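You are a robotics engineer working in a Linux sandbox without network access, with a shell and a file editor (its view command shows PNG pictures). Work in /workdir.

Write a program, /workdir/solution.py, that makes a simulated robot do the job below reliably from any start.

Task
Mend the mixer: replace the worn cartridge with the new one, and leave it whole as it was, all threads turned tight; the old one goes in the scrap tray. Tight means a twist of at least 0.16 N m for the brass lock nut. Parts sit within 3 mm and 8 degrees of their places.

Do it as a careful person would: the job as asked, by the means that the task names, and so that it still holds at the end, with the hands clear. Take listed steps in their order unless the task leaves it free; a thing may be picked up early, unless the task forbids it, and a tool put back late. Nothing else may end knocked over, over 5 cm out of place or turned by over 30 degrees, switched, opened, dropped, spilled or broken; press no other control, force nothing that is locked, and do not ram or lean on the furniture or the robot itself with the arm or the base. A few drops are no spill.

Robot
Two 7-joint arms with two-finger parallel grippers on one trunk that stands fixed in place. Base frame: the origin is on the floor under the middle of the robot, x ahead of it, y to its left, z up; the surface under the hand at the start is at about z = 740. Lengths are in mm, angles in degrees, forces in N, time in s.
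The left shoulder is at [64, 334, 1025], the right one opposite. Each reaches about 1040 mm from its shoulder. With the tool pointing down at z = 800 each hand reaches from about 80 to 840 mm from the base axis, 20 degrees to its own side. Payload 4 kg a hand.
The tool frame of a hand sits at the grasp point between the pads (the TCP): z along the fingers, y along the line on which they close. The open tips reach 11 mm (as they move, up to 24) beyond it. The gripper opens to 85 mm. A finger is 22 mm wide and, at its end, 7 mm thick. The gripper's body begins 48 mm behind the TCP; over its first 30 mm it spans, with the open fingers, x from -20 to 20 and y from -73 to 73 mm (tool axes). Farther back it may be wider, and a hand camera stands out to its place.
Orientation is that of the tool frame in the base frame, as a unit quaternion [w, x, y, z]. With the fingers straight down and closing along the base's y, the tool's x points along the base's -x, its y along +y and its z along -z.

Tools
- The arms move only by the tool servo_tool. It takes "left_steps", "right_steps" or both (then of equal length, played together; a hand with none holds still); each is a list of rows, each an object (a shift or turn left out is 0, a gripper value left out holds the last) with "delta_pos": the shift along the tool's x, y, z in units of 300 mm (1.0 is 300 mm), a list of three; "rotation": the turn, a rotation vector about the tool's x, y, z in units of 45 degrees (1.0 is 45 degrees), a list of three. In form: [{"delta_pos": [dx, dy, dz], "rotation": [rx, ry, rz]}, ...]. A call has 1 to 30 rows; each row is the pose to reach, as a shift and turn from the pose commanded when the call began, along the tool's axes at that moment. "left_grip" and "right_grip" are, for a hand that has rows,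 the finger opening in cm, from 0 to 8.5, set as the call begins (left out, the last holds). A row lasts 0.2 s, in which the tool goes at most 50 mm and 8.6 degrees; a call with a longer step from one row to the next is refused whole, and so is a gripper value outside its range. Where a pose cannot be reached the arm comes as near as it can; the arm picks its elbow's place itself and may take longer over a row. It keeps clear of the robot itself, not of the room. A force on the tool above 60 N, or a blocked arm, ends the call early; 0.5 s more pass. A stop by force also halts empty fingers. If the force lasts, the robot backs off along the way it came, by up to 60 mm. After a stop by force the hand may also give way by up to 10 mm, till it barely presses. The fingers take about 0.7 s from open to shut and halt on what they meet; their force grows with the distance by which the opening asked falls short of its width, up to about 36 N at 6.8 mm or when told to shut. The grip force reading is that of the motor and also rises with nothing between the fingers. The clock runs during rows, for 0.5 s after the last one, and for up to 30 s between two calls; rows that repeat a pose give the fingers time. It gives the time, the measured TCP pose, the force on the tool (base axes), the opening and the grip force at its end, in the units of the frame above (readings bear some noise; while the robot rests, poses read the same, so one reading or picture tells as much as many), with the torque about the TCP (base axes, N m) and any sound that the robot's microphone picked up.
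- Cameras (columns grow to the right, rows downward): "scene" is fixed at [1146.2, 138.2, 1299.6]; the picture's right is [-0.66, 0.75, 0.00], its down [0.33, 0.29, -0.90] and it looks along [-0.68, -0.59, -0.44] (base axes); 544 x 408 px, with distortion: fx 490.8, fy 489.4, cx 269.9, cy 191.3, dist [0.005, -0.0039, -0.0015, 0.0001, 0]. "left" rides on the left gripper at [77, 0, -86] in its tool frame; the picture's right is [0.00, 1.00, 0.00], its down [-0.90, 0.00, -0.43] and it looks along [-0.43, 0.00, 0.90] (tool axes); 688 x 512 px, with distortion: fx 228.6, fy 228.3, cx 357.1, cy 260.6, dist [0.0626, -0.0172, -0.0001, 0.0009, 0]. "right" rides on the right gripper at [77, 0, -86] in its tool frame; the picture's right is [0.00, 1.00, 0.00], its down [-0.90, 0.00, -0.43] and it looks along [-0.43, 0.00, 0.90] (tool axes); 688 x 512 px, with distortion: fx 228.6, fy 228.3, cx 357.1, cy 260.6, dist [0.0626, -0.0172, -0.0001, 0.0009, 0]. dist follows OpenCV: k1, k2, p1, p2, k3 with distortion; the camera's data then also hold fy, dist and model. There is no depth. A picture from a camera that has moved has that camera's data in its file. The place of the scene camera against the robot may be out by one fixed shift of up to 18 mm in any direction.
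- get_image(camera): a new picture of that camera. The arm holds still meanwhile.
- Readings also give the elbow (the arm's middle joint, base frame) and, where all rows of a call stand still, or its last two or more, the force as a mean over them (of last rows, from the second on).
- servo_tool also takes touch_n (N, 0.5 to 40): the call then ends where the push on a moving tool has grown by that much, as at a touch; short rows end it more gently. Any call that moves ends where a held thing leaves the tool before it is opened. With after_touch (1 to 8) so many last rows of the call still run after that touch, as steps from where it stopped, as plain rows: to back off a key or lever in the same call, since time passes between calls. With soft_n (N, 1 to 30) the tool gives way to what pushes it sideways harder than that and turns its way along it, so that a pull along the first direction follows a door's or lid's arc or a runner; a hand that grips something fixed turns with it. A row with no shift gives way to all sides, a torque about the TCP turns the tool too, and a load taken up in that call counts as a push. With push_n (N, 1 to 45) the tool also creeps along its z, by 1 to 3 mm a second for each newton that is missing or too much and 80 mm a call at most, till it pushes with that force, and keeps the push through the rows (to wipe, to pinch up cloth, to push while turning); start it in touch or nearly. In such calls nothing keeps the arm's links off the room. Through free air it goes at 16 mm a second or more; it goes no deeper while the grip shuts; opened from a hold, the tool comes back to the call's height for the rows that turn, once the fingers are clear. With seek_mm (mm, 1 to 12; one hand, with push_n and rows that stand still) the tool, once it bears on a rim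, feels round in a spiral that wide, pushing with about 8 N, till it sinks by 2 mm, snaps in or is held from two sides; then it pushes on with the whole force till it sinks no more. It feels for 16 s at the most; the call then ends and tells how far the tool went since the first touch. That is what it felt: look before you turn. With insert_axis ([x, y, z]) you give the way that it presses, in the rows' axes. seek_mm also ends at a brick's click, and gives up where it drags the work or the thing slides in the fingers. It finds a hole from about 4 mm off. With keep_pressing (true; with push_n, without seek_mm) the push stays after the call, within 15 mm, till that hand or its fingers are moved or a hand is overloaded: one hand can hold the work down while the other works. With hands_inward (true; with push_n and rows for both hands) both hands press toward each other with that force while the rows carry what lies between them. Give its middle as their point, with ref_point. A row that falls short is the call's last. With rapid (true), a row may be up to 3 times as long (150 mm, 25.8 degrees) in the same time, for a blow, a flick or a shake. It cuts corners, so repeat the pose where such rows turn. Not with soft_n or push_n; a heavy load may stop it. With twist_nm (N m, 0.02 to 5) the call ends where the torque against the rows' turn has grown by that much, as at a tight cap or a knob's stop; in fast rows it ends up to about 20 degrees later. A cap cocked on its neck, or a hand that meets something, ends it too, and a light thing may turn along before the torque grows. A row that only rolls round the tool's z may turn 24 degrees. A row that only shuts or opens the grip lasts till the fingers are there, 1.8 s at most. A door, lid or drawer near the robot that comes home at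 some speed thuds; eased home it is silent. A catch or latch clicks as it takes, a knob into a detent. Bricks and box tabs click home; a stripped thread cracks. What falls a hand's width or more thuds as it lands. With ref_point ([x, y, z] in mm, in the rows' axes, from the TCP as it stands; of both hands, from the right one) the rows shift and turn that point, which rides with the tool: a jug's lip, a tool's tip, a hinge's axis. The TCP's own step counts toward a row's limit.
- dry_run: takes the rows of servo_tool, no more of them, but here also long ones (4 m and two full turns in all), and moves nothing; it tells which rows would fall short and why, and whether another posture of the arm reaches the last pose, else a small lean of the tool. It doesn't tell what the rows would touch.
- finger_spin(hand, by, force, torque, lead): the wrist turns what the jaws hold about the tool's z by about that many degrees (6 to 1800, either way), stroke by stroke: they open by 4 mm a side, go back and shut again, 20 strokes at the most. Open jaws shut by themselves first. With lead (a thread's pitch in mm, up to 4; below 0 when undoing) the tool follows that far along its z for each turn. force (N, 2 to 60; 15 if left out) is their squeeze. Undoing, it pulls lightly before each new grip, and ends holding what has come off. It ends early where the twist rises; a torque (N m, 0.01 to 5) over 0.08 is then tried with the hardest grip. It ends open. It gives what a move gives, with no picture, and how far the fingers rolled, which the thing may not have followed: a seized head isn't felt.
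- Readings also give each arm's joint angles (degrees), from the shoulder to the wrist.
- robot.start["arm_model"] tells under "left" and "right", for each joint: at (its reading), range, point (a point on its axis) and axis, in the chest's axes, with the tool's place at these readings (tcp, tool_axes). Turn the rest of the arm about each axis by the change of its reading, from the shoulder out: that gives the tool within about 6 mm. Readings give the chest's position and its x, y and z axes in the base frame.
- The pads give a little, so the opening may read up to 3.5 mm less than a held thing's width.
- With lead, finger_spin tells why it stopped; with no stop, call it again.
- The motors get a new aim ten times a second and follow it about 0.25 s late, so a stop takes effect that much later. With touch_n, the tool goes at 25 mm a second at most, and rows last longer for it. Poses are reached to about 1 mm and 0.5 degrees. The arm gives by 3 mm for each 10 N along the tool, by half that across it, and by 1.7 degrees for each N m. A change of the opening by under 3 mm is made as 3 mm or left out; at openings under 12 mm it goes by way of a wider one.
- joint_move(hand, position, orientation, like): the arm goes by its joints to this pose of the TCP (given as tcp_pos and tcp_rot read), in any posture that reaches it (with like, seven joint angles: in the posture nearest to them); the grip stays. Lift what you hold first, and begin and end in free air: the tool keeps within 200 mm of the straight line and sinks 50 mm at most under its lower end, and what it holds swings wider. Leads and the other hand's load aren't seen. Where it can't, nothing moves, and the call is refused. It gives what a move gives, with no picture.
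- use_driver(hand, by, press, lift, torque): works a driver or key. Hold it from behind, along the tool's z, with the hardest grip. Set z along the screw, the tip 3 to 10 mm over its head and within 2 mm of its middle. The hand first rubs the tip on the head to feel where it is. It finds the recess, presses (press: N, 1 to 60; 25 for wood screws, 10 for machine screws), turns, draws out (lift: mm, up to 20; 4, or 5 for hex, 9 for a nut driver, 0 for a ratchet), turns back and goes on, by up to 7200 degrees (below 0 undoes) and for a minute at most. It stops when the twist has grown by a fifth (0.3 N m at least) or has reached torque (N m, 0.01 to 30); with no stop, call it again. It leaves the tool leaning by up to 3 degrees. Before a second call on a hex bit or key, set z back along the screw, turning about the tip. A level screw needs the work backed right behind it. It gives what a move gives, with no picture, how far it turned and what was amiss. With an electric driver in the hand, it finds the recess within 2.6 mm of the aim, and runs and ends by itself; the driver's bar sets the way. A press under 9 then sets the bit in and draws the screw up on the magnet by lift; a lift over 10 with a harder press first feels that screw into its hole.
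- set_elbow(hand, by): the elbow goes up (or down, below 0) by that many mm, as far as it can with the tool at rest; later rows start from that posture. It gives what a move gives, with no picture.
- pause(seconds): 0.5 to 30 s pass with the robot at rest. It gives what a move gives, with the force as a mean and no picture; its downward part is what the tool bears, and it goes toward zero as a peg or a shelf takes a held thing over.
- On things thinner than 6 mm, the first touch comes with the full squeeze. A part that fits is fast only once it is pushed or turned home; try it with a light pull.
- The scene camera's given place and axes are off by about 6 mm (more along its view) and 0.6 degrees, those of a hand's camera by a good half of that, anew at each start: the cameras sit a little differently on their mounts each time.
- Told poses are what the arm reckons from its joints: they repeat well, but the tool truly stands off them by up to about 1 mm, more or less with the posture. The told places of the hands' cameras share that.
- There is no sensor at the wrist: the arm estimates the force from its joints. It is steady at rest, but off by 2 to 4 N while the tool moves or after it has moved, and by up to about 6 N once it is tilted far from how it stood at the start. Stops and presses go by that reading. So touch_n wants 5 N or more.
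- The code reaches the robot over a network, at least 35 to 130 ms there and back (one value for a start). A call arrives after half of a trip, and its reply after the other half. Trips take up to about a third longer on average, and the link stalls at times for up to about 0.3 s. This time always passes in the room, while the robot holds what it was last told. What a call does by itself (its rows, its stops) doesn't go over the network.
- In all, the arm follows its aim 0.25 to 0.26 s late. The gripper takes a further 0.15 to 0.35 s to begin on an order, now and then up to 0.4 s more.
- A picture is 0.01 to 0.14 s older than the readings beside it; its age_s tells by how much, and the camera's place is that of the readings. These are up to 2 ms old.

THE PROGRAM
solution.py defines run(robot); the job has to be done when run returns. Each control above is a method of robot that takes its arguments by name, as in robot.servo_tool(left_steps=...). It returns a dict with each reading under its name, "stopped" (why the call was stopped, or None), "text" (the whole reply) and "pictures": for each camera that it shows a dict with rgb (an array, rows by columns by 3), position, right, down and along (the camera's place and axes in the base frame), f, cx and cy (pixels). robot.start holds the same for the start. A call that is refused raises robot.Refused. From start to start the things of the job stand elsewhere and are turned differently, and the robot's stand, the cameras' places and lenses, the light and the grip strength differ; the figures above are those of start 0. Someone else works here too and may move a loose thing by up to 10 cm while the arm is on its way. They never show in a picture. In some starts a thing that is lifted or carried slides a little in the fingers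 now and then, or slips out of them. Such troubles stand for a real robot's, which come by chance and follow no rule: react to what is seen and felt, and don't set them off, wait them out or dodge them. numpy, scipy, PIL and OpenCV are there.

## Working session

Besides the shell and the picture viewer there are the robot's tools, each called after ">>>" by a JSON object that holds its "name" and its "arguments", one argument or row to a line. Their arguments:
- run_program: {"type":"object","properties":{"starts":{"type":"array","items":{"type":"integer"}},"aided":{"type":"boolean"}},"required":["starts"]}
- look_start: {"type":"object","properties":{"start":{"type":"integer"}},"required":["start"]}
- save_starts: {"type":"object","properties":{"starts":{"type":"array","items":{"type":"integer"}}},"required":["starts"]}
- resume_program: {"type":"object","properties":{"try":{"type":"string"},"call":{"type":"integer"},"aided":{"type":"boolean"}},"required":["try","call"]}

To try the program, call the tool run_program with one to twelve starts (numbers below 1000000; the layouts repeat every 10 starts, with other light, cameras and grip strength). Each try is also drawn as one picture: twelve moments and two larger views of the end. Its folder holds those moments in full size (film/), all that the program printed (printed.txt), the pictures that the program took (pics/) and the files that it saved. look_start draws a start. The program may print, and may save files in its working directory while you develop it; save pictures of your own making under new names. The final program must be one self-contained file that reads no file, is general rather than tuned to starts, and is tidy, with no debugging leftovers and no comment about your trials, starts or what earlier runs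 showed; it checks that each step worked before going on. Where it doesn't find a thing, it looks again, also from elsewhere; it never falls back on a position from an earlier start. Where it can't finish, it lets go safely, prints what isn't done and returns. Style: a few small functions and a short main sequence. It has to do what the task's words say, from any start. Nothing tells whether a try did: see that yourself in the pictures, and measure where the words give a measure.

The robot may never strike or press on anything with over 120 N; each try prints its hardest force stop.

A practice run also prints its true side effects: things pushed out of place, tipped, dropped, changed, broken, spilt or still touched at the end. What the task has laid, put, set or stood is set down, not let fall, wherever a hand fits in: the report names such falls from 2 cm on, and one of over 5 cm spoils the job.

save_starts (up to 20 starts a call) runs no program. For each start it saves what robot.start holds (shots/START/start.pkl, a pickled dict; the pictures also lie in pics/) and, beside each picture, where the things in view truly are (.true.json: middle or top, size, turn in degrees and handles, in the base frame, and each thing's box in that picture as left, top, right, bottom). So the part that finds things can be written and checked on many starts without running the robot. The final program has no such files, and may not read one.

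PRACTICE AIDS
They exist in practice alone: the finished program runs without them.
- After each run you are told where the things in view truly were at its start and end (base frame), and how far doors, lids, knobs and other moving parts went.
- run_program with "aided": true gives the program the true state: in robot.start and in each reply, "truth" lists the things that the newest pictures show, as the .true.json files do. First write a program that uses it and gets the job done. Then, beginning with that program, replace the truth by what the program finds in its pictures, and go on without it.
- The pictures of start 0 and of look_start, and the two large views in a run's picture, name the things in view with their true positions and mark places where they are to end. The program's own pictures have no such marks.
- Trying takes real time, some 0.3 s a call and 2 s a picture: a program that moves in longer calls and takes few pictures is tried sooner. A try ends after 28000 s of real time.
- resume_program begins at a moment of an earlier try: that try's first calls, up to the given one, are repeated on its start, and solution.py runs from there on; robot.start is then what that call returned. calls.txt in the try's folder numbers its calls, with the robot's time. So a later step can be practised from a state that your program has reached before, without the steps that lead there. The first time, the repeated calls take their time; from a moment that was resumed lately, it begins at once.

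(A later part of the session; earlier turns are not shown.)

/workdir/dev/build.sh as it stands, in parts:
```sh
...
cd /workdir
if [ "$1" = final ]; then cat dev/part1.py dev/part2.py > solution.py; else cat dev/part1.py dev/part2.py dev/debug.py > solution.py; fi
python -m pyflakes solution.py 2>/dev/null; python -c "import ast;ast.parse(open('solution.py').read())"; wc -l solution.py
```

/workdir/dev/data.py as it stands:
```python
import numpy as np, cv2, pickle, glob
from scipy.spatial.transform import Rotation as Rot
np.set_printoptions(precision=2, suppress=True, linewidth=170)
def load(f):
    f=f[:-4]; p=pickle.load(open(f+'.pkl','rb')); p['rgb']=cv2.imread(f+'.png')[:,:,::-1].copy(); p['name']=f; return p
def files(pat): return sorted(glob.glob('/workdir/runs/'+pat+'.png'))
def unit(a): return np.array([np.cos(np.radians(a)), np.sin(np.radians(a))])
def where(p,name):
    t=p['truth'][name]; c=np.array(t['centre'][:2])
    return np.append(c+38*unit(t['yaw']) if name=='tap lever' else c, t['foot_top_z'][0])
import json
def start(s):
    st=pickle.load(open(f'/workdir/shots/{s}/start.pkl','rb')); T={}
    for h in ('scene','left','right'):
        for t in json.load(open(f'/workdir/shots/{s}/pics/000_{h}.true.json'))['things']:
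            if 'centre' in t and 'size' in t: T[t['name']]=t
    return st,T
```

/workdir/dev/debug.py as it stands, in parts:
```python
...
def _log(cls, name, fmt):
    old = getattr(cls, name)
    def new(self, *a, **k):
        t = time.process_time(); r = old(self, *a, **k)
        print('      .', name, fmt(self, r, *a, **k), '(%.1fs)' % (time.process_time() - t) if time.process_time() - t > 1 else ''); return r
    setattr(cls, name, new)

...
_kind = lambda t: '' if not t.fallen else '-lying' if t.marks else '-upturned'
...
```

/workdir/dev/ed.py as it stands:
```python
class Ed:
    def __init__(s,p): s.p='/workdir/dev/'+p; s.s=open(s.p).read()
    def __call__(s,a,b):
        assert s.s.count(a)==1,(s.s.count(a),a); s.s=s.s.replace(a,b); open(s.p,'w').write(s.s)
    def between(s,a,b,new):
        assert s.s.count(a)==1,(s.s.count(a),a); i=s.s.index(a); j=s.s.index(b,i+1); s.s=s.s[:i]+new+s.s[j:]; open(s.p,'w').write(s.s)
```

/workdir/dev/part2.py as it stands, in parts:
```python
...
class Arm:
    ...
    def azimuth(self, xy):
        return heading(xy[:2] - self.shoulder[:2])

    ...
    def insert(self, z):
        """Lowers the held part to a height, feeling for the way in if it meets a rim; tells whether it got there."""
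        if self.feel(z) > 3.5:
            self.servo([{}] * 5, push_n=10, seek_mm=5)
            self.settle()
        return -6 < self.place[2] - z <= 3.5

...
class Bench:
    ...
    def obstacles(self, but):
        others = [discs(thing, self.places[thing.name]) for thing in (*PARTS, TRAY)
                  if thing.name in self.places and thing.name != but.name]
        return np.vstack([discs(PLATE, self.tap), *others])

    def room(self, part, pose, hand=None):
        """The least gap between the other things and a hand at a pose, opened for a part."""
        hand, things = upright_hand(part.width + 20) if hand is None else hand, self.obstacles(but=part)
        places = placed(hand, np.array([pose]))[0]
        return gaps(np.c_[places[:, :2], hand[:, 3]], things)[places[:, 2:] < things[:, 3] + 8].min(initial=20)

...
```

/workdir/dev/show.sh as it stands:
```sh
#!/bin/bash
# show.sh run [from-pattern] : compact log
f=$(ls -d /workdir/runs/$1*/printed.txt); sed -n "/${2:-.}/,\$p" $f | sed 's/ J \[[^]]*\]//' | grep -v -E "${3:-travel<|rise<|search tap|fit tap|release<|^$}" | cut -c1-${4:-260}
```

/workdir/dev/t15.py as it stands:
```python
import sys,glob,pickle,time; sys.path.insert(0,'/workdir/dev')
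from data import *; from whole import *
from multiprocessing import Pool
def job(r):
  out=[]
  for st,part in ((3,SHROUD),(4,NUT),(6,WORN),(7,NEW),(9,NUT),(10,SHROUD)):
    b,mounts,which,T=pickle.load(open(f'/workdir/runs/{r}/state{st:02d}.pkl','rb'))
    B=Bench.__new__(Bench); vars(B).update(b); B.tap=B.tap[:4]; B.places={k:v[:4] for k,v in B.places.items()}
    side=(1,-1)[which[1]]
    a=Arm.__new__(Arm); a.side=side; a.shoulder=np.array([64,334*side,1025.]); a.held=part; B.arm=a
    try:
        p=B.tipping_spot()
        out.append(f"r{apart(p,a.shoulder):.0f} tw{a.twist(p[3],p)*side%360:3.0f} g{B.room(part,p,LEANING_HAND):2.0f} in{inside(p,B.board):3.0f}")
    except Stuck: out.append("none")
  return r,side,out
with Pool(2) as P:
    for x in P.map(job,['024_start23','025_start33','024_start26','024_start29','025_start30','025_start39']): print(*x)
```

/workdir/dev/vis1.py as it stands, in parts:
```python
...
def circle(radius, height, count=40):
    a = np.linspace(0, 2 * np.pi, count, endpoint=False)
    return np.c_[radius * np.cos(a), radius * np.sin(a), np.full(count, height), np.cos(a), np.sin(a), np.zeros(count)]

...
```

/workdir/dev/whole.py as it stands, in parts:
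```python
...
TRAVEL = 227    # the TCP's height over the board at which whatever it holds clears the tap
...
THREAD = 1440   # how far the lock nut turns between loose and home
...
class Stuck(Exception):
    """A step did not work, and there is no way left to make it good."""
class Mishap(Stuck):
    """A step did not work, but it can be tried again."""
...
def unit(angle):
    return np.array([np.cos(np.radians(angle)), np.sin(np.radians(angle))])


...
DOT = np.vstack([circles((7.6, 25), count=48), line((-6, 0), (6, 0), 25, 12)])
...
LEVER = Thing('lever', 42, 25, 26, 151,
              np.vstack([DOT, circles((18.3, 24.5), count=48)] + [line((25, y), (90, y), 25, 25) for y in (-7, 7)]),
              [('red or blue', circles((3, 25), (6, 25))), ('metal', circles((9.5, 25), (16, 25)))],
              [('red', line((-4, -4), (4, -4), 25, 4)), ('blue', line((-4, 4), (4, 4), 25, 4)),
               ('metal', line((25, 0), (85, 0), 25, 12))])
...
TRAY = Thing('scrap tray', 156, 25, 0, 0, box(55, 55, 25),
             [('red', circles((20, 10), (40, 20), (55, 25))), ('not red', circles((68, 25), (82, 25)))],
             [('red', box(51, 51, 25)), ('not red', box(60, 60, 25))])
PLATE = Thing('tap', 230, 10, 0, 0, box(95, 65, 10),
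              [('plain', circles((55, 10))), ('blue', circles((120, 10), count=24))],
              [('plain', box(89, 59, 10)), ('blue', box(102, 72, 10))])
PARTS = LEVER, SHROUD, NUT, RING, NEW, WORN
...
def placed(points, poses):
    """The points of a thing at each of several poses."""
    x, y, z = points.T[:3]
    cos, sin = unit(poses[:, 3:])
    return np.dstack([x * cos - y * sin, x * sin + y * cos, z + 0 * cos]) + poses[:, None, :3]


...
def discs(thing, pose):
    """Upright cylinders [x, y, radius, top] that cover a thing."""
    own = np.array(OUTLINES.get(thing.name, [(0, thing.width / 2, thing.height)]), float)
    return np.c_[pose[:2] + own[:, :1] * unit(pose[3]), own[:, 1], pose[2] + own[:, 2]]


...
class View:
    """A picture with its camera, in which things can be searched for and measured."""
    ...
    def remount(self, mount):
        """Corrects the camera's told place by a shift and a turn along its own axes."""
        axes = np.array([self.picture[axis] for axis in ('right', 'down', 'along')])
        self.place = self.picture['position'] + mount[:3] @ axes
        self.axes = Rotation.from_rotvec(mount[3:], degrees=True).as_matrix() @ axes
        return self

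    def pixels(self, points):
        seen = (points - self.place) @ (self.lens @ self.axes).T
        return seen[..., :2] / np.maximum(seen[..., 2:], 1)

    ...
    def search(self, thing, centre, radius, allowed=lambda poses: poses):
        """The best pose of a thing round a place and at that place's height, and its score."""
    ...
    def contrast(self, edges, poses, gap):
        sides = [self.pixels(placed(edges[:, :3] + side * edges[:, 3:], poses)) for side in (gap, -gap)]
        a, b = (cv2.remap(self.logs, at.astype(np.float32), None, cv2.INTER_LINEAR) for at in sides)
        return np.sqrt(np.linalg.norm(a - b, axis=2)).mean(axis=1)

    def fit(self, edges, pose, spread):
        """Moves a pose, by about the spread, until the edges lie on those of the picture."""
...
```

>>> {"name": "run_program", "arguments": {
  "starts": [61,63,69,66],
  "aided": true
}}

```text
start 61: the program crashed; ended at 58 s after 24 calls; force stops 0; side effects: none; picture: runs/028_start61/film.png
truly, at the start (base frame, mm): new cartridge middle [399.0, 22.0, 796.0], turned -100.0 degrees; tap lever middle [521.0, 218.0, 913.0], turned -90.0 degrees; chrome shroud middle [521.0, 180.0, 877.0], turned -90.0 degrees; scrap tray top [514.0, -68.0, 755.0], turned -134.0 degrees; scrap tray middle [514.0, -68.0, 763.0], turned 46.0 degrees; mixer tap body middle [521.0, 217.0, 809.0], turned -90.0 degrees
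truly, at the end (base frame, mm): new cartridge middle [399.0, 22.0, 796.0], turned -100.0 degrees; tap lever middle [521.0, 218.0, 913.0], turned -90.0 degrees; chrome shroud middle [521.0, 180.0, 877.0], turned -90.0 degrees; scrap tray top [514.0, -68.0, 755.0], turned -134.0 degrees; mixer tap body middle [521.0, 217.0, 809.0], turned -90.0 degrees; blue work board middle [476.0, 210.0, 745.0], turned -90.0 degrees; mixer leaflet middle [815.0, 154.0, 873.0], turned -96.0 degrees; scrap tray middle [514.0, -68.0, 763.0], turned 46.0 degrees
 
[51.3] _inject<calibrate l [493.7 138.2 958.4] yaw 50.9 F [1.4 1.3 0.4] T -0.07 open 85.2 J [ 18  27  -9  88   5  65 101] {'left_grip': 8.5}  
[51.3] look v007_see_lever_calibrate
      . search lever r30 [521.  185.  902.6  96. ] 0.99 ERR [-0.   5.   5.6] tilt 3.0 yaw 6.0 
      . fit dot [519.8 184.8 902.6  92.6] from [521.  185.  902.6  96. ] c 0.98  
      . calibrate mount [-25.  20.  76.  -0.   1.  -2.]/10 tap [521.5 181.2 751.6  90. ] floor 751.6 (5.6s)
[53.6] _inject<rise l [493.3 137.9 979.3] yaw 51.1 F [-0.7 -1.1 -0.4] T -0.21 open 85.2 J [ 18  26  -9  86   5  69 101]   
[55.4] _inject<travel l [521.6 181.6 978.2] yaw 90.1 F [ 1.2 -1.7 -1.3] T -0.16 open 85.2 J [17 27  0 84  0 69 72]   
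[55.4] look v008_view_tap_prepare
      . search tap r150 [524.8 176.8 751.6  90. ] 0.86  (1.2s)
      . fit tap [522.1 180.7 751.6  90.3] from [521.5 181.2 751.6  90. ] c 0.43  
      . fit tap [522.2 180.7 751.6  90.3] from [524.8 176.8 751.6  90. ] c 0.43  
[55.4] look v009_see_lever_prepare
      . search lever r30 [522.1 180.7 902.6  90. ] 0.99 ERR [1.1 0.7 5.6] tilt 3.0 yaw 0.0 
      . fit lever [521.7 181.  902.6  89.8] from [522.1 180.7 902.6  90. ] c 0.73 ERR [0.7 1.  5.6] tilt 3.0 yaw -0.2 
      . true_up tap [521.7 181.  751.6  90.3] offset [0.3 0.4] 
Traceback (most recent call last):
  File "solution.py", line 1070, in run
    _run2(robot)
    ~~~~~^^^^^^^
  File "solution.py", line 1048, in run
    _note(robot.start); _run(Proxy(robot)); print(' ' * 2600)
                        ~~~~^^^^^^^^^^^^^^
  File "solution.py", line 949, in run
    attempt(bench, *steps[0])
    ~~~~~~~^^^^^^^^^^^^^^^^^^
  File "solution.py", line 1044, in attempt
    pickle.dump(({k: v for k, v in vars(bench).items() if k not in ('robot', 'arms', 'arm', 'main')}, [a.mount for a in bench.arms],
    ~~~~~~~~~~~^^^^^^^^^^^^^^^^^^^^^^^^^^^^^^^^^^^^^^^^^^^^^^^^^^^^^^^^^^^^^^^^^^^^^^^^^^^^^^^^^^^^^^^^^^^^^^^^^^^^^^^^^^^^^^^^^^^^^
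_pickle.PicklingError: Can't pickle <class '<run_path>.Thing'>: import of module '<run_path>' failed

start 63: the program crashed; ended at 61 s after 27 calls; force stops 0; side effects: none; picture: runs/028_start63/film.png
truly, at the start (base frame, mm): new cartridge middle [576.0, -145.0, 796.0], turned 130.0 degrees; tap lever middle [571.0, 68.0, 913.0], turned -90.0 degrees; chrome shroud middle [571.0, 30.0, 877.0], turned -90.0 degrees; scrap tray top [546.0, -270.0, 755.0], turned 90.0 degrees; mixer tap body middle [571.0, 67.0, 809.0], turned -90.0 degrees; blue work board middle [526.0, 60.0, 745.0], turned -90.0 degrees; scrap tray middle [546.0, -270.0, 763.0], turned -90.0 degrees
truly, at the end (base frame, mm): new cartridge middle [576.0, -145.0, 796.0], turned 130.0 degrees; tap lever middle [571.0, 68.0, 913.0], turned -90.0 degrees; chrome shroud middle [571.0, 30.0, 877.0], turned -90.0 degrees; scrap tray top [546.0, -270.0, 755.0], turned 90.0 degrees; mixer tap body middle [571.0, 67.0, 809.0], turned -90.0 degrees; blue work board middle [526.0, 60.0, 745.0], turned -90.0 degrees; mixer leaflet middle [862.0, 66.0, 873.0], turned -75.0 degrees; scrap tray middle [546.0, -270.0, 763.0], turned -90.0 degrees
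7.5 957.5] yaw 105.4 F [-2.7 -1.  -0.3] T 0.11 open 85.1 J [  36   46   12   54   -8   81 -101] {'right_grip': 8.5}  
[55.8] look v007_see_lever_calibrate
      . search lever r30 [575.   26.3 901.5  90. ] 0.94 ERR [ 4.  -3.7  4.5] tilt 3.0 yaw 0.0 
      . fit dot [574.8  27.1 901.5  89.9] from [575.   26.3 901.5  90. ] c 1.00  
      . calibrate mount [ 30.  15. -61.  -1.  -1.  -1.]/10 tap [570.8  30.7 750.5  90. ] floor 750.5 (5.3s)
[57.8] _inject<rise r [584.8 -18.2 977.4] yaw 105.5 F [-1.6  0.   0.2] T 0.03 open 85.1 J [  35   45   12   52   -8   84 -101]   
[58.9] _inject<travel r [570.9  30.5 977.7] yaw 90.3 F [-1.4 -1.7  1. ] T 0.13 open 85.1 J [  40   48   15   47  -11   86 -120]   
[58.9] look v008_view_tap_prepare
      . search tap r150 [574.1  34.  750.5  90. ] 0.86  (1.2s)
      . fit tap [571.   29.2 750.5  90.2] from [570.8  30.7 750.5  90. ] c 0.41  
      . fit tap [571.   29.2 750.5  90.2] from [574.1  34.  750.5  90. ] c 0.41  
[58.9] look v009_see_lever_prepare
      . search lever r30 [571.   29.2 901.5  87. ] 0.99 ERR [-0.  -0.8  4.5] tilt 3.0 yaw -3.0 
      . fit lever [570.9  30.3 901.5  89.8] from [571.   29.2 901.5  87. ] c 0.75 ERR [-0.1  0.3  4.5] tilt 3.0 yaw -0.2 
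      . true_up tap [570.9  30.3 750.5  90.2] offset [1.1 0.1] 
Traceback (most recent call last):
  File "solution.py", line 1070, in run
    _run2(robot)
    ~~~~~^^^^^^^
  File "solution.py", line 1048, in run
    _note(robot.start); _run(Proxy(robot)); print(' ' * 2600)
                        ~~~~^^^^^^^^^^^^^^
  File "solution.py", line 949, in run
    attempt(bench, *steps[0])
    ~~~~~~~^^^^^^^^^^^^^^^^^^
  File "solution.py", line 1044, in attempt
    pickle.dump(({k: v for k, v in vars(bench).items() if k not in ('robot', 'arms', 'arm', 'main')}, [a.mount for a in bench.arms],
    ~~~~~~~~~~~^^^^^^^^^^^^^^^^^^^^^^^^^^^^^^^^^^^^^^^^^^^^^^^^^^^^^^^^^^^^^^^^^^^^^^^^^^^^^^^^^^^^^^^^^^^^^^^^^^^^^^^^^^^^^^^^^^^^^
_pickle.PicklingError: Can't pickle <class '<run_path>.Thing'>: import of module '<run_path>' failed

start 69: the program crashed; ended at 67 s after 25 calls; force stops 0; side effects: none; picture: runs/028_start69/film.png
truly, at the start (base frame, mm): new cartridge middle [549.0, -289.0, 796.0], turned -134.0 degrees; tap lever middle [699.0, -320.0, 913.0], turned -135.0 degrees; chrome shroud middle [672.0, -347.0, 877.0], turned -135.0 degrees; scrap tray top [501.0, -448.0, 755.0], turned 41.0 degrees; scrap tray middle [501.0, -448.0, 763.0], turned -139.0 degrees
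truly, at the end (base frame, mm): new cartridge middle [549.0, -289.0, 796.0], turned -134.0 degrees; tap lever middle [699.0, -320.0, 913.0], turned -135.0 degrees; chrome shroud middle [672.0, -347.0, 877.0], turned -135.0 degrees; scrap tray top [501.0, -448.0, 755.0], turned 41.0 degrees; mixer tap body middle [699.0, -321.0, 809.0], turned -135.0 degrees; blue work board middle [662.0, -294.0, 745.0], turned -135.0 degrees; scrap tray middle [501.0, -448.0, 763.0], turned -139.0 degrees; mixer leaflet middle [898.0, -493.0, 873.0], turned -133.0 degrees
0.14 open 85.3 J [  8  45  31  59 -22  81 -91] {'right_grip': 8.5}  
[61.9] look v007_see_lever_calibrate
      . search lever r30 [ 674.3 -345.3  901.7   39. ] 0.99 ERR [2.2 1.5 4.7] tilt 3.0 yaw -6.0 
      . fit dot [ 674.6 -345.2  901.7   41. ] from [ 674.3 -345.3  901.7   39. ] c 0.98  
      . calibrate mount [  8. -22. -16.  -0.  -1.   1.]/10 tap [ 672.7 -346.8  750.7   45. ] floor 750.7 (5.1s)
[63.8] _inject<rise r [ 654.8 -390.9  977.6] yaw 69.5 F [-2.1  0.7  0.2] T -0.02 open 85.3 J [  7  45  32  56 -22  84 -92]   
[65.4] _inject<travel r [ 673.1 -346.6  976.9] yaw 45.1 F [-0.6  1.1  0.7] T 0.00 open 85.3 J [  12   48   36   51  -26   87 -120]   
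[65.4] look v008_view_tap_prepare
      . search tap r150 [ 676.1 -343.4  750.7   45. ] 0.85  (1.3s)
      . fit tap [ 673.2 -348.6  750.7   45.3] from [ 672.7 -346.8  750.7   45. ] c 0.39  
      . fit tap [ 673.2 -348.6  750.7   45.3] from [ 676.1 -343.4  750.7   45. ] c 0.39  
[65.4] look v009_see_lever_prepare
      . search lever r30 [ 673.2 -348.6  901.7   42. ] 0.99 ERR [ 1.1 -1.7  4.7] tilt 3.0 yaw -3.0 
      . fit lever [ 672.9 -347.3  901.7   44.8] from [ 673.2 -348.6  901.7   42. ] c 0.71 ERR [ 0.8 -0.4  4.7] tilt 3.0 yaw -0.2 
      . true_up tap [ 672.9 -347.3  750.7   45.3] offset [0.7 1.1] 
Traceback (most recent call last):
  File "solution.py", line 1070, in run
    _run2(robot)
    ~~~~~^^^^^^^
  File "solution.py", line 1048, in run
    _note(robot.start); _run(Proxy(robot)); print(' ' * 2600)
                        ~~~~^^^^^^^^^^^^^^
  File "solution.py", line 949, in run
    attempt(bench, *steps[0])
    ~~~~~~~^^^^^^^^^^^^^^^^^^
  File "solution.py", line 1044, in attempt
    pickle.dump(({k: v for k, v in vars(bench).items() if k not in ('robot', 'arms', 'arm', 'main')}, [a.mount for a in bench.arms],
    ~~~~~~~~~~~^^^^^^^^^^^^^^^^^^^^^^^^^^^^^^^^^^^^^^^^^^^^^^^^^^^^^^^^^^^^^^^^^^^^^^^^^^^^^^^^^^^^^^^^^^^^^^^^^^^^^^^^^^^^^^^^^^^^^
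_pickle.PicklingError: Can't pickle <class '<run_path>.Thing'>: import of module '<run_path>' failed

start 66: the program ran to its end; ended at 69 s after 24 calls; force stops 0; side effects: none; picture: runs/028_start66/film.png
truly, at the start (base frame, mm): new cartridge middle [375.0, -446.0, 796.0], turned 24.0 degrees; tap lever middle [593.0, -426.0, 913.0], turned -135.0 degrees; chrome shroud middle [566.0, -453.0, 877.0], turned -135.0 degrees; scrap tray top [336.0, -648.0, 755.0], turned 45.0 degrees; scrap tray middle [336.0, -648.0, 763.0], turned -135.0 degrees; mixer tap body middle [593.0, -427.0, 809.0], turned -135.0 degrees; blue work board middle [556.0, -400.0, 745.0], turned -135.0 degrees
truly, at the end (base frame, mm): new cartridge middle [375.0, -446.0, 796.0], turned 24.0 degrees; tap lever middle [593.0, -426.0, 913.0], turned -135.0 degrees; chrome shroud middle [566.0, -453.0, 877.0], turned -135.0 degrees; scrap tray top [336.0, -648.0, 755.0], turned 45.0 degrees; scrap tray middle [336.0, -648.0, 763.0], turned -135.0 degrees; mixer tap body middle [593.0, -427.0, 809.0], turned -135.0 degrees; blue work board middle [556.0, -400.0, 745.0], turned -135.0 degrees
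```

```bash
cd /workdir; dev/show.sh 028_start66 'overlook' 'XXX' 220 | tail -45; python - <<'E'
import pickle,glob
import numpy as np
for f in sorted(glob.glob('runs/025*/state07.pkl')):
    b,m,w,T=pickle.load(open(f,'rb')); t=T.get('mixer leaflet'); 
    a=np.radians(b['tap'][3]); R=np.array([[np.cos(a),np.sin(a)],[-np.sin(a),np.cos(a)]])
    print(f[5:16],[ (n,(R@(np.array(t['centre'][:2])-b['tap'][:2])).round(),t['size'],t['foot_top_z']) for n,t in T.items() if n in('mixer leaflet','red tea towel') or n not in ('tap lever','chrome shroud','brass lock nut','thrust ring','new cartridge','worn cartridge','scrap tray','mixer tap body','blue work board')], np.round(b['board'][1]))
E
```

```text
      . search lever r100 [ 562. -453.  902.   48.] 1.00 ERR [-4.1 -0.1  5. ] tilt 3.0 yaw 3.0 
      . search tap r8 [ 561.7 -453.3  751.    45. ] 0.92  
      . blue_patch ((554.5, -395.5001525878906), (820.2437744140625, 282.84271240234375), 45.0) 
      . search scrap tray r520 [ 338.4 -640.2  751.    48. ] 0.91 ERR [2.4 7.8 0. ] tilt 0.0 (1.8s)
      . fit scrap tray [ 341.3 -644.   751.    45.4] from [ 338.4 -640.2  751.    48. ] c 0.68 ERR [5.3 4.  0. ] tilt 0.0 
      . spot scrap tray [ 341.3 -644.   751.    45.4] 0.91 ERR [5.3 4.  0. ] tilt 0.0 (2.0s)
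      . search new cartridge r520 [ 368. -445.  751.  177.] 0.99 ERR [-7.  1.  0.] tilt 0.0 
      . fit new cartridge [ 373.7 -445.3  751.   177. ] from [ 368. -445.  751.  177.] c 0.53  
      . search new cartridge-lying r520 [ 376. -445.  751.  171.] 0.49 ERR [1. 1. 0.] tilt 0.0 (1.5s)
      . fit new cartridge-lying [ 386.2 -443.2  751.   181.5] from [ 376. -445.  751.  171.] c 0.39 ERR [11.2  2.8  0. ] tilt 0.0 
      . spot new cartridge [ 373.7 -445.3  751.   177. ] 0.99 ERR [-1.3  0.7  0. ] tilt 0.0 (3.4s)
[36.2] _inject<travel r [ 561.9 -452.8  977.8] yaw 44.9 F [ 1.1 -1.1  0.8] T 0.01 open 85.3   
[36.2] look v002_see_lever_calibrate
      . search lever r30 [ 566. -449.  902.   45.] 1.00 ERR [-0.1  3.9  5. ] tilt 3.0 yaw 0.0 
      . fit lever [ 565.9 -448.3  902.    44.9] from [ 566. -449.  902.   45.] c 0.69 ERR [-0.2  4.6  5. ] tilt 3.0 yaw -0.1 
[38.8] _inject<calibrate r [ 565.4 -447.8  977.6] yaw 45.0 F [1.  0.1 1.3] T -0.01 open 0.0 {'right_grip': 0.0}  
[41.2] _inject<feel r [ 565.4 -448.7  950.6] yaw 45.0 F [ 0.6 -1.1  2.5] T 0.03 open 0.0 {'touch_n': 6.5} STOP row 9 (right hand): TOUCH 
      . feel -0.4 
[42.1] _inject<calibrate r [ 565.8 -448.   957.9] yaw 45.0 F [ 0.3 -1.1  0. ] T -0.03 open 0.0   
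[43.3] _inject<calibrate r [ 562.  -452.6  957.3] yaw 56.8 F [ 2.1 -1.6  2.5] T 0.13 open 85.3 {'right_grip': 8.5}  
[43.3] look v003_see_lever_calibrate
      . search lever r30 [ 566.  -449.   901.6   42. ] 1.00 ERR [-0.1  3.9  4.6] tilt 3.0 yaw -3.0 
      . fit dot [ 565.2 -448.4  901.6   44.7] from [ 566.  -449.   901.6   42. ] c 0.96  
[49.1] _inject<calibrate r [ 561.9 -453.1  957.8] yaw -138.7 F [ 0.9 -0.2  0.3] T 0.06 open 85.3 {'right_grip': 8.5}  
[50.3] _inject<calibrate r [ 562.1 -452.5  957.8] yaw -123.0 F [ 1.3  0.  -0.2] T 0.09 open 85.3 {'right_grip': 8.5}  
[50.3] look v004_see_lever_calibrate
      . search lever r30 [ 568.  -457.   901.6   54. ] 0.97 ERR [ 1.9 -4.1  4.6] tilt 3.0 yaw 9.0 
      . fit dot [ 568.3 -456.5  901.6   44.9] from [ 568.  -457.   901.6   54. ] c 0.83  
[52.3] _inject<calibrate r [ 534.2 -495.2  957.4] yaw -123.1 F [ 0.7  0.7 -0.9] T 0.05 open 85.3 {'right_grip': 8.5}  
[52.3] look v005_see_lever_calibrate
      . search lever r30 [ 568.  -457.   901.6   48. ] 0.87 ERR [ 1.9 -4.1  4.6] tilt 3.0 yaw 3.0 
      . fit dot [ 568.1 -456.9  901.6   45.6] from [ 568.  -457.   901.6   48. ] c 0.88  
[56.3] _inject<calibrate r [ 556.4 -402.7  957.6] yaw 146.9 F [-0.8 -0.9  1.3] T 0.11 open 85.3 {'right_grip': 8.5}  
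[56.3] look v006_see_lever_calibrate
      . search lever r30 [ 562.  -453.   901.6   30. ] 0.95 ERR [-4.1 -0.1  4.6] tilt 3.0 yaw -15.0 
      . fit dot [ 560.  -447.6  901.6   16.8] from [ 562.  -453.   901.6   30. ] c 0.88  
[60.5] _inject<calibrate r [ 535.2 -495.3  957.4] yaw 57.0 F [0.3 0.  0.4] T 0.19 open 85.3 {'right_grip': 8.5}  
[60.5] look v007_see_lever_calibrate
      . search lever r30 [ 566.  -449.   901.6   45. ] 0.98 ERR [-0.1  3.9  4.6] tilt 3.0 yaw 0.0 
      . fit dot [ 565.  -448.2  901.6   43.2] from [ 566.  -449.   901.6   45. ] c 0.99  
Stopped: the views of the tap do not agree. Not done: prepare tap, take_off lever, take_off shroud, take_off lock nut, take_off thrust ring, scrap worn cartridge, put_on new cartridge, put_on thrust ring, put_on lock nut
[62.5] _inject<rise r [ 534.6 -494.9  977.4] yaw 57.1 F [ 0.7 -0.7 -0.1] T 0.06 open 85.3   
[67.5] _inject<rest r [ 376.5 -461.7 1084.3] yaw -139.0 F [ 2.2 -1.2 -0.2] T -0.04 open 85.3 {'right_grip': 8.5}  
[69.3] _inject<rest r [ 338.5 -454.5 1109.5] yaw -100.3 F [ 1.7 -0.2  1.2] T 0.13 open 85.3 {'right_grip': 8.5}  
                                                                                                                                                                                                                            
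025_start30 [('mixer leaflet', array([ -47., -310.]), [420.0, 193.0, 265.0], [740.0, 1005.0])] [829. 284.]
025_start31 [('mixer leaflet', array([ -27., -294.]), [420.0, 193.0, 265.0], [740.0, 1005.0])] [830. 285.]
025_start32 [('mixer leaflet', array([ -64., -238.]), [420.0, 193.0, 265.0], [740.0, 1005.0])] [810. 275.]
025_start33 [('mixer leaflet', array([  34., -291.]), [420.0, 193.0, 265.0], [740.0, 1005.0])] [280. 820.]
025_start34 [('mixer leaflet', array([ -26., -294.]), [420.0, 193.0, 265.0], [740.0, 1005.0])] [295. 825.]
025_start35 [('mixer leaflet', array([ -72., -308.]), [420.0, 193.0, 265.0], [740.0, 1005.0])] [285. 830.]
025_start36 [('mixer leaflet', array([  -2., -304.]), [420.0, 193.0, 265.0], [740.0, 1005.0])] [827. 283.]
025_start37 [('mixer leaflet', array([  -3., -278.]), [420.0, 193.0, 265.0], [740.0, 1005.0])] [820. 280.]
025_start38 [('mixer leaflet', array([   1., -219.]), [420.0, 193.0, 265.0], [740.0, 1005.0])] [835. 285.]
025_start39 [('mixer leaflet', array([  54., -263.]), [420.0, 193.0, 265.0], [740.0, 1005.0])] [810. 277.]
025_start43 [('mixer leaflet', array([  35., -291.]), [420.0, 193.0, 265.0], [740.0, 1005.0])] [275. 815.]
```

```bash
cd /workdir/dev; cat > t17.py <<'E'
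import sys; sys.path.insert(0,'/workdir/dev')
from data import *; from whole import *
f=files('028_start66/v006*')[0]; v=View(load(f)); im=np.clip(np.exp(v.logs)-15,0,255).astype(np.uint8)[:,:,::-1].copy(); im=cv2.resize(im,None,fx=5,fy=5,interpolation=cv2.INTER_CUBIC)
for u in v.pixels(placed(DOT,np.array([[560,-447.6,901.6,16.8]])))[0]: cv2.circle(im,tuple((u*5+2).round().astype(int)),2,(0,255,0),-1)
c=(v.pixels(np.array([562,-453,926.]))*5).astype(int); cv2.imwrite('/tmp/a.png',im[c[1]-300:c[1]+300,c[0]-500:c[0]+300])
E
python t17.py
```

```text
(no output)
```

View /tmp/a.png

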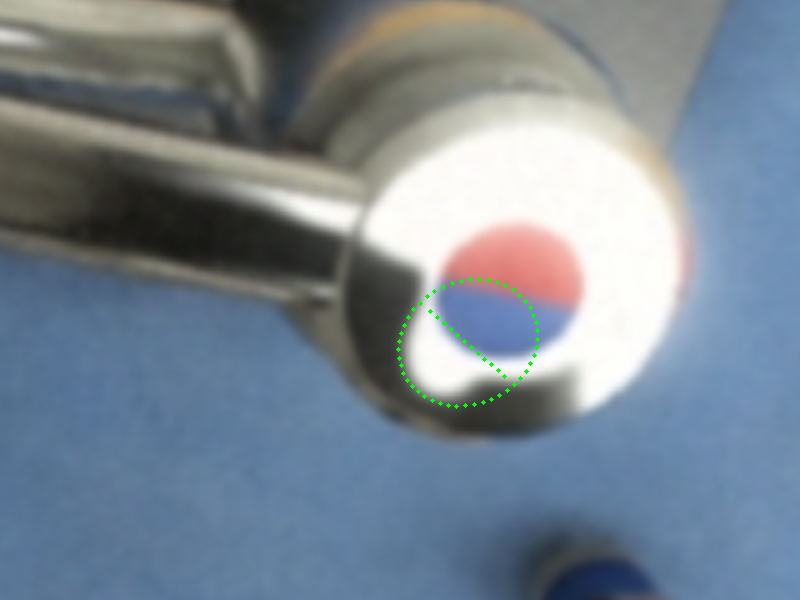

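```bash
cd /workdir/dev; python - <<'E'
from ed import Ed
e=Ed('part1.py')
e("""        a, b = (cv2.remap(self.logs, at.astype(np.float32), None, cv2.INTER_LINEAR) for at in sides)
        return np.sqrt(np.linalg.norm(a - b, axis=2)).mean(axis=1)""","""        steps = np.subtract(*[cv2.remap(self.logs, at.astype(np.float32), None, cv2.INTER_LINEAR) for at in sides])
        if edges is DOT:  # only its hue tells the dot from what the chrome round it mirrors
            steps -= steps.mean(axis=2, keepdims=True)
        return np.sqrt(np.linalg.norm(steps, axis=2)).mean(axis=1)""")
E
cat part1.py part2.py > whole.py; cat > t18.py <<'E'
import sys; sys.path.insert(0,'/workdir/dev')
from data import *; from whole import *
from multiprocessing import Pool
def job(r):
    F=[f for f in sorted(glob.glob(r+'/v*.png')) if 'calibrate' in f][1:6]
    if len(F)<5: return
    P=[load(f) for f in F]; V=[View(p) for p in P]; T=P[-1]['truth']['chrome shroud']['centre']; out=[]
    S=[v.search(LEVER,[T[0],T[1],902],30) for v in V]
    for E in (DOT.copy(),DOT):
        dots=[v.remount(np.zeros(6)).pixels(v.fit(E,s[0],[1.5,1.5,0,3])[:3]+[0,0,25]) for v,s in zip(V,S)]
        def misses(g):
            off=[v.remount(g[:6]).pixels(np.r_[g[6:],927])-s for v,s in zip(V,dots)]
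            return np.r_[np.ravel(off)/.5,g[:6]/[3,3,6,.35,.35,.35]]
        b=least_squares(misses,np.r_[np.zeros(6),T[:2]]); out.append(f'max {np.abs(b.fun[:10]).max():.1f} mount {b.x[:3].round(1)} err {(b.x[6:]-T[:2]).round(1)}')
    return r[14:],round(min(s[1] for s in S),2),*out
with Pool(2) as Q:
    for x in Q.map(job,sorted(glob.glob('/workdir/runs/02[4-8]*'))):
        if x: print(*x,sep=' | ')
E
python t18.py
```

```text
024_start21 | 0.87 | max 0.7 mount [1.5 0.3 1. ] err [-0.4  1.6] | max 0.7 mount [1.6 0.3 1.4] err [-0.4  1.6]
024_start22 | 0.83 | max 0.5 mount [-1.3 -1.3  2.7] err [0.3 1.4] | max 0.4 mount [-1.2 -1.2  3.2] err [0.3 1.3]
024_start23 | 0.91 | max 0.5 mount [-1.3  0.5 -4.5] err [-0.2  0.2] | max 0.5 mount [-1.4  0.6 -4.6] err [-0.2  0.3]
024_start24 | 0.83 | max 1.1 mount [ 1.   3.9 10.1] err [0.7 0.5] | max 1.0 mount [ 1.  4. 10.] err [0.7 0.6]
024_start25 | 0.82 | max 0.5 mount [-0.9  2.2 -0.5] err [-0.4  2.6] | max 0.8 mount [-1.   2.2 -0.1] err [-0.5  2.4]
024_start26 | 0.86 | max 0.4 mount [-0.2 -1.7 -3.5] err [ 0.5 -0.2] | max 0.5 mount [-0.2 -1.7 -3.3] err [ 0.5 -0.2]
024_start28 | 0.82 | max 0.6 mount [-1.3  1.5  0.5] err [-0.4  1.9] | max 0.4 mount [-1.2  1.5  0.8] err [-0.4  1.8]
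024_start29 | 0.93 | max 0.4 mount [ 0.1 -1.8  4.1] err [ 0. -0.] | max 0.4 mount [-0.  -1.7  4.2] err [ 0.1 -0.1]
025_start30 | 0.91 | max 0.4 mount [2.  0.  2.4] err [ 0.3 -0.5] | max 0.5 mount [1.9 0.2 2.4] err [ 0.3 -0.5]
025_start31 | 0.9 | max 0.5 mount [-1.3  1.7  4.7] err [-0.4 -0.3] | max 0.3 mount [-1.2  1.7  5.2] err [-0.4 -0.4]
025_start32 | 0.84 | max 0.6 mount [ 0.7  1.3 -6. ] err [1.  0.6] | max 0.4 mount [ 0.7  1.2 -5.6] err [1.  0.5]
025_start33 | 0.9 | max 0.5 mount [-1.7  2.4  0. ] err [0.2 0.6] | max 0.6 mount [-1.7  2.4  0. ] err [0.2 0.6]
025_start34 | 0.85 | max 0.5 mount [ 0.6 -0.4  0.7] err [-0.  -0.1] | max 0.4 mount [ 0.7 -0.3  1.2] err [-0.1 -0.2]
025_start35 | 0.87 | max 0.8 mount [ 1.3 -3.6  0.6] err [-0.9  1.9] | max 0.5 mount [ 1.5 -3.5  1.7] err [-1.   1.8]
025_start36 | 0.88 | max 0.7 mount [-2.5  1.2  2.3] err [ 0.2 -0.1] | max 0.6 mount [-2.6  1.3  2.2] err [ 0.2 -0.1]
025_start37 | 0.84 | max 0.8 mount [1.8 0.7 0.4] err [-0.2 -0.1] | max 0.5 mount [1.8 0.7 1.1] err [-0.2 -0.3]
025_start38 | 0.9 | max 1.8 mount [3.  1.  3.6] err [ 0.2 -1.1] | max 1.6 mount [3.  1.  3.8] err [ 0.2 -1.2]
025_start39 | 0.92 | max 0.4 mount [ 0.5  3.7 -4.2] err [ 0.3 -0.1] | max 0.4 mount [ 0.4  3.8 -4.1] err [ 0.4 -0.1]
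025_start42 | 0.86 | max 0.8 mount [ 1.9 -0.3 -4.7] err [-0.  -0.1] | max 0.6 mount [ 1.9 -0.4 -4.3] err [-0.1 -0.2]
025_start43 | 0.91 | max 0.4 mount [2.1 0.2 3.3] err [-0.1  0.2] | max 0.3 mount [2.  0.3 3.4] err [-0.   0.2]
026_start40 | 0.93 | max 0.3 mount [1.2 1.7 3.8] err [ 0.1 -0.3] | max 0.3 mount [1.1 1.8 3.8] err [ 0.1 -0.3]
026_start41 | 0.89 | max 0.8 mount [-2.2  3.1  3.3] err [0.2 1. ] | max 0.6 mount [-2.2  3.2  3.5] err [0.2 0.9]
026_start44 | 0.82 | max 0.7 mount [2.  1.1 1.3] err [-0.7  1. ] | max 0.5 mount [2.  1.1 1.4] err [-0.7  1. ]
026_start45 | 0.89 | max 0.8 mount [ 1.5  0.7 -7.2] err [0.6 0.8] | max 0.4 mount [ 1.5  0.6 -6.8] err [0.5 0.7]
026_start46 | 0.84 | max 0.5 mount [-0.  -0.3  4.4] err [ 0.3 -0.2] | max 0.5 mount [-0.2 -0.1  4.3] err [ 0.4 -0.3]
026_start47 | 0.88 | max 0.9 mount [ 0.2 -1.9  7.1] err [ 0.9 -0. ] | max 0.6 mount [ 0.3 -1.7  7.9] err [ 0.8 -0.1]
026_start52 | 0.81 | max 1.0 mount [ 1.1 -1.7  5.8] err [-1.2  0.4] | max 0.5 mount [ 1.2 -1.7  6.2] err [-1.2  0.4]
026_start53 | 0.92 | max 0.5 mount [ 0.9 -1.4 -0.2] err [-0.4 -0.5] | max 0.5 mount [ 0.8 -1.3 -0.3] err [-0.3 -0.5]
027_start51 | 0.88 | max 1.3 mount [-2.6  0.2 -5.2] err [-0.3  1.4] | max 0.9 mount [-2.5  0.2 -4.5] err [-0.4  1.3]
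028_start61 | 0.84 | max 1.0 mount [-2.5  1.8  8.2] err [0.5 1.1] | max 0.6 mount [-2.5  1.9  8.5] err [0.5 1.1]
028_start63 | 0.89 | max 0.8 mount [ 3.2  1.7 -7. ] err [-0.2  0.5] | max 0.3 mount [ 2.8  1.7 -4.3] err [-0.1  0.4]
028_start66 | 0.87 | max 6.1 mount [ -3.9  -3.4 -10. ] err [1.2 2.8] | max 0.6 mount [-3.3 -1.8 -2.2] err [0.8 0.4]
028_start69 | 0.93 | max 0.3 mount [ 0.8 -2.1 -1.8] err [0.7 0.2] | max 0.4 mount [ 0.7 -2.  -1.8] err [0.7 0.2]
```

```bash
cd /workdir/dev; python - <<'E'
from ed import Ed
e=Ed('part2.py')
e("            if score > 0.8:\n                return arm.view.fit","            if score > 0.72:\n                return arm.view.fit")
e("views, dots, inward = [], [], arm.azimuth(self.tap) + 180\n","views, dots, inward = [], [], arm.azimuth(self.tap) + 180 + next(self.variations)\n")
e("            raise Stuck('the views of the tap do not agree')","            raise Mishap('the views of the tap do not agree')")
e("        self.thread = THREAD  ","        self.variations = cycle([0, 20, -20])      # from try to try, the tap is viewed from other sides\n        self.thread = THREAD  ")
e.between("    def obstacles","    def room(self",'''    def obstacles(self, but):
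        """Cylinders that cover the tap, the other loose things, and whatever may stand behind the board."""
        others = [discs(thing, self.places[thing.name]) for thing in (*PARTS, TRAY)
                  if thing.name in self.places and thing.name != but.name]
        (centre, size, _), across = self.board, unit(self.tap[3] + 90)
        behind = centre + across * np.sign(across @ centre) * (min(size) / 2 + 50 + 5000)
        return np.vstack([discs(PLATE, self.tap), *others, [*behind, 5000, self.floor + TRAVEL]])

''')
e=Ed('part1.py')
e("from contextlib import suppress\n","from contextlib import suppress\nfrom itertools import cycle\n")
e=Ed('debug.py')
e("('robot', 'arms', 'arm', 'main')","('robot', 'arms', 'arm', 'main', 'forms', 'variations')")
e("if f.f_code.co_name not in ('servo', 'move')","if f.f_code.co_name not in ('servo', 'move', '_inject')")
e("_log(View, 'search', lambda v, r, thing, c, rad, *a: f'{thing.name}{_kind(thing)} r{rad}","_log(View, 'search', lambda v, r, thing, c, rad, *a: f'{thing.name}{_kind(thing)} r{rad}")
E
cat part1.py part2.py > whole.py; python t15.py; cd /workdir; cat dev/part1.py dev/part2.py dev/debug.py dev/inject.py > solution.py
```

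```text
024_start23 -1 ['r430 tw 90 g20 in 56', 'r385 tw 90 g 8 in 38', 'r385 tw 90 g 8 in 38', 'r595 tw110 g15 in 43', 'r595 tw110 g15 in 43', 'r415 tw110 g20 in 55']
025_start33 -1 ['r430 tw 90 g20 in 62', 'r640 tw270 g 5 in 40', 'r385 tw 90 g 4 in 39', 'r385 tw 90 g10 in 44', 'r385 tw 90 g10 in 44', 'r415 tw110 g20 in 61']
024_start26 -1 ['r655 tw270 g20 in 80', 'r655 tw270 g20 in 80', 'r655 tw270 g20 in 80', 'r340 tw110 g20 in 60', 'r340 tw110 g20 in 76', 'r340 tw110 g20 in 76']
024_start29 -1 ['r340 tw 90 g20 in 58', 'r340 tw 90 g20 in 58', 'r340 tw250 g19 in 58', 'r340 tw250 g15 in 58', 'r340 tw 90 g18 in 58', 'r475 tw110 g20 in 60']
025_start30 -1 ['r640 tw270 g-2 in 36', 'r340 tw 90 g-6 in 37', 'r340 tw 90 g-6 in 37', 'r430 tw130 g20 in 72', 'r430 tw130 g20 in 72', 'r430 tw130 g20 in 72']
025_start39 -1 ['r340 tw 90 g20 in 56', 'r340 tw 90 g20 in 56', 'r385 tw 90 g12 in 44', 'r505 tw 90 g 7 in 42', 'r340 tw270 g13 in 56', 'r490 tw110 g20 in 59']
```

>>> {"name": "run_program", "arguments": {
  "starts": [61,63,69,66],
  "aided": true
}}

```text
start 61: the program ran to its end; ended at 580 s after 269 calls; force stops 0; side effects: mixer cartridge was dropped, not set down; mixer worn was dropped, not set down; mixer nut was dropped, not set down; picture: runs/029_start61/film.png
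truly, at the start (base frame, mm): new cartridge middle [399.0, 22.0, 796.0], turned -100.0 degrees; tap lever middle [521.0, 218.0, 913.0], turned -90.0 degrees; chrome shroud middle [521.0, 180.0, 877.0], turned -90.0 degrees; scrap tray top [514.0, -68.0, 755.0], turned -134.0 degrees; scrap tray middle [514.0, -68.0, 763.0], turned 46.0 degrees; mixer tap body middle [521.0, 217.0, 809.0], turned -90.0 degrees
truly, at the end (base frame, mm): new cartridge middle [414.0, 124.0, 768.0], turned -40.0 degrees; thrust ring middle [582.0, 429.0, 755.0], turned -85.0 degrees; tap lever middle [401.0, 298.0, 763.0], turned -89.0 degrees; brass lock nut middle [431.0, 410.0, 772.0], turned -150.0 degrees; chrome shroud middle [389.0, 163.0, 775.0], turned -45.0 degrees; worn cartridge middle [517.0, -66.0, 800.0], turned 124.0 degrees; scrap tray top [514.0, -68.0, 755.0], turned -134.0 degrees

start 63: the program ran to its end; ended at 398 s after 188 calls; force stops 0; side effects: mixer worn was dropped, not set down; picture: runs/029_start63/film.png
truly, at the start (base frame, mm): new cartridge middle [576.0, -145.0, 796.0], turned 130.0 degrees; tap lever middle [571.0, 68.0, 913.0], turned -90.0 degrees; chrome shroud middle [571.0, 30.0, 877.0], turned -90.0 degrees; scrap tray top [546.0, -270.0, 755.0], turned 90.0 degrees; mixer tap body middle [571.0, 67.0, 809.0], turned -90.0 degrees; blue work board middle [526.0, 60.0, 745.0], turned -90.0 degrees; scrap tray middle [546.0, -270.0, 763.0], turned -90.0 degrees
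truly, at the end (base frame, mm): new cartridge middle [577.0, -144.0, 796.0], turned 130.0 degrees; thrust ring middle [462.0, 181.0, 755.0], turned -99.0 degrees; tap lever middle [441.0, 67.0, 763.0], turned -89.0 degrees; brass lock nut middle [462.0, -130.0, 772.0], turned -45.0 degrees; chrome shroud middle [442.0, -50.0, 775.0], turned -105.0 degrees; worn cartridge middle [514.0, -168.0, 768.0], turned -149.0 degrees; scrap tray top [546.0, -270.0, 755.0], turned 90.0 degrees; scrap tray middle [546.0, -270.0, 763.0], turned -90.0 degrees

start 69: the program ran to its end; ended at 442 s after 205 calls; force stops 0; side effects: mixer shroud on the floor; picture: runs/029_start69/film.png
truly, at the start (base frame, mm): new cartridge middle [549.0, -289.0, 796.0], turned -134.0 degrees; tap lever middle [699.0, -320.0, 913.0], turned -135.0 degrees; chrome shroud middle [672.0, -347.0, 877.0], turned -135.0 degrees; scrap tray top [501.0, -448.0, 755.0], turned 41.0 degrees; scrap tray middle [501.0, -448.0, 763.0], turned -139.0 degrees
truly, at the end (base frame, mm): new cartridge middle [549.0, -289.0, 796.0], turned -134.0 degrees; tap lever middle [664.0, -202.0, 763.0], turned -166.0 degrees; brass lock nut middle [672.0, -347.0, 875.0], turned -135.0 degrees; chrome shroud middle [642.0, -38.0, 27.0], turned -148.0 degrees; worn cartridge middle [672.0, -347.0, 872.0], turned -135.0 degrees; scrap tray top [501.0, -448.0, 755.0], turned 41.0 degrees; scrap tray middle [501.0, -448.0, 763.0], turned -139.0 degrees

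start 66: the program ran to its end; ended at 372 s after 171 calls; force stops 0; side effects: mixer worn was dropped, not set down; picture: runs/029_start66/film.png
truly, at the start (base frame, mm): new cartridge middle [375.0, -446.0, 796.0], turned 24.0 degrees; tap lever middle [593.0, -426.0, 913.0], turned -135.0 degrees; chrome shroud middle [566.0, -453.0, 877.0], turned -135.0 degrees; scrap tray top [336.0, -648.0, 755.0], turned 45.0 degrees; scrap tray middle [336.0, -648.0, 763.0], turned -135.0 degrees; mixer tap body middle [593.0, -427.0, 809.0], turned -135.0 degrees; blue work board middle [556.0, -400.0, 745.0], turned -135.0 degrees
truly, at the end (base frame, mm): new cartridge middle [376.0, -446.0, 796.0], turned 24.0 degrees; thrust ring middle [417.0, -510.0, 755.0], turned -86.0 degrees; tap lever middle [503.0, -336.0, 763.0], turned -134.0 degrees; brass lock nut middle [588.0, -252.0, 772.0], turned 169.0 degrees; chrome shroud middle [467.0, -594.0, 775.0], turned -135.0 degrees; worn cartridge middle [453.0, -531.0, 769.0], turned 143.0 degrees; scrap tray top [337.0, -648.0, 755.0], turned 45.0 degrees; scrap tray middle [337.0, -648.0, 763.0], turned -135.0 degrees; mixer tap body middle [593.0, -427.0, 809.0], turned -135.0 degrees; blue work board middle [556.0, -400.0, 745.0], turned -135.0 degrees
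```

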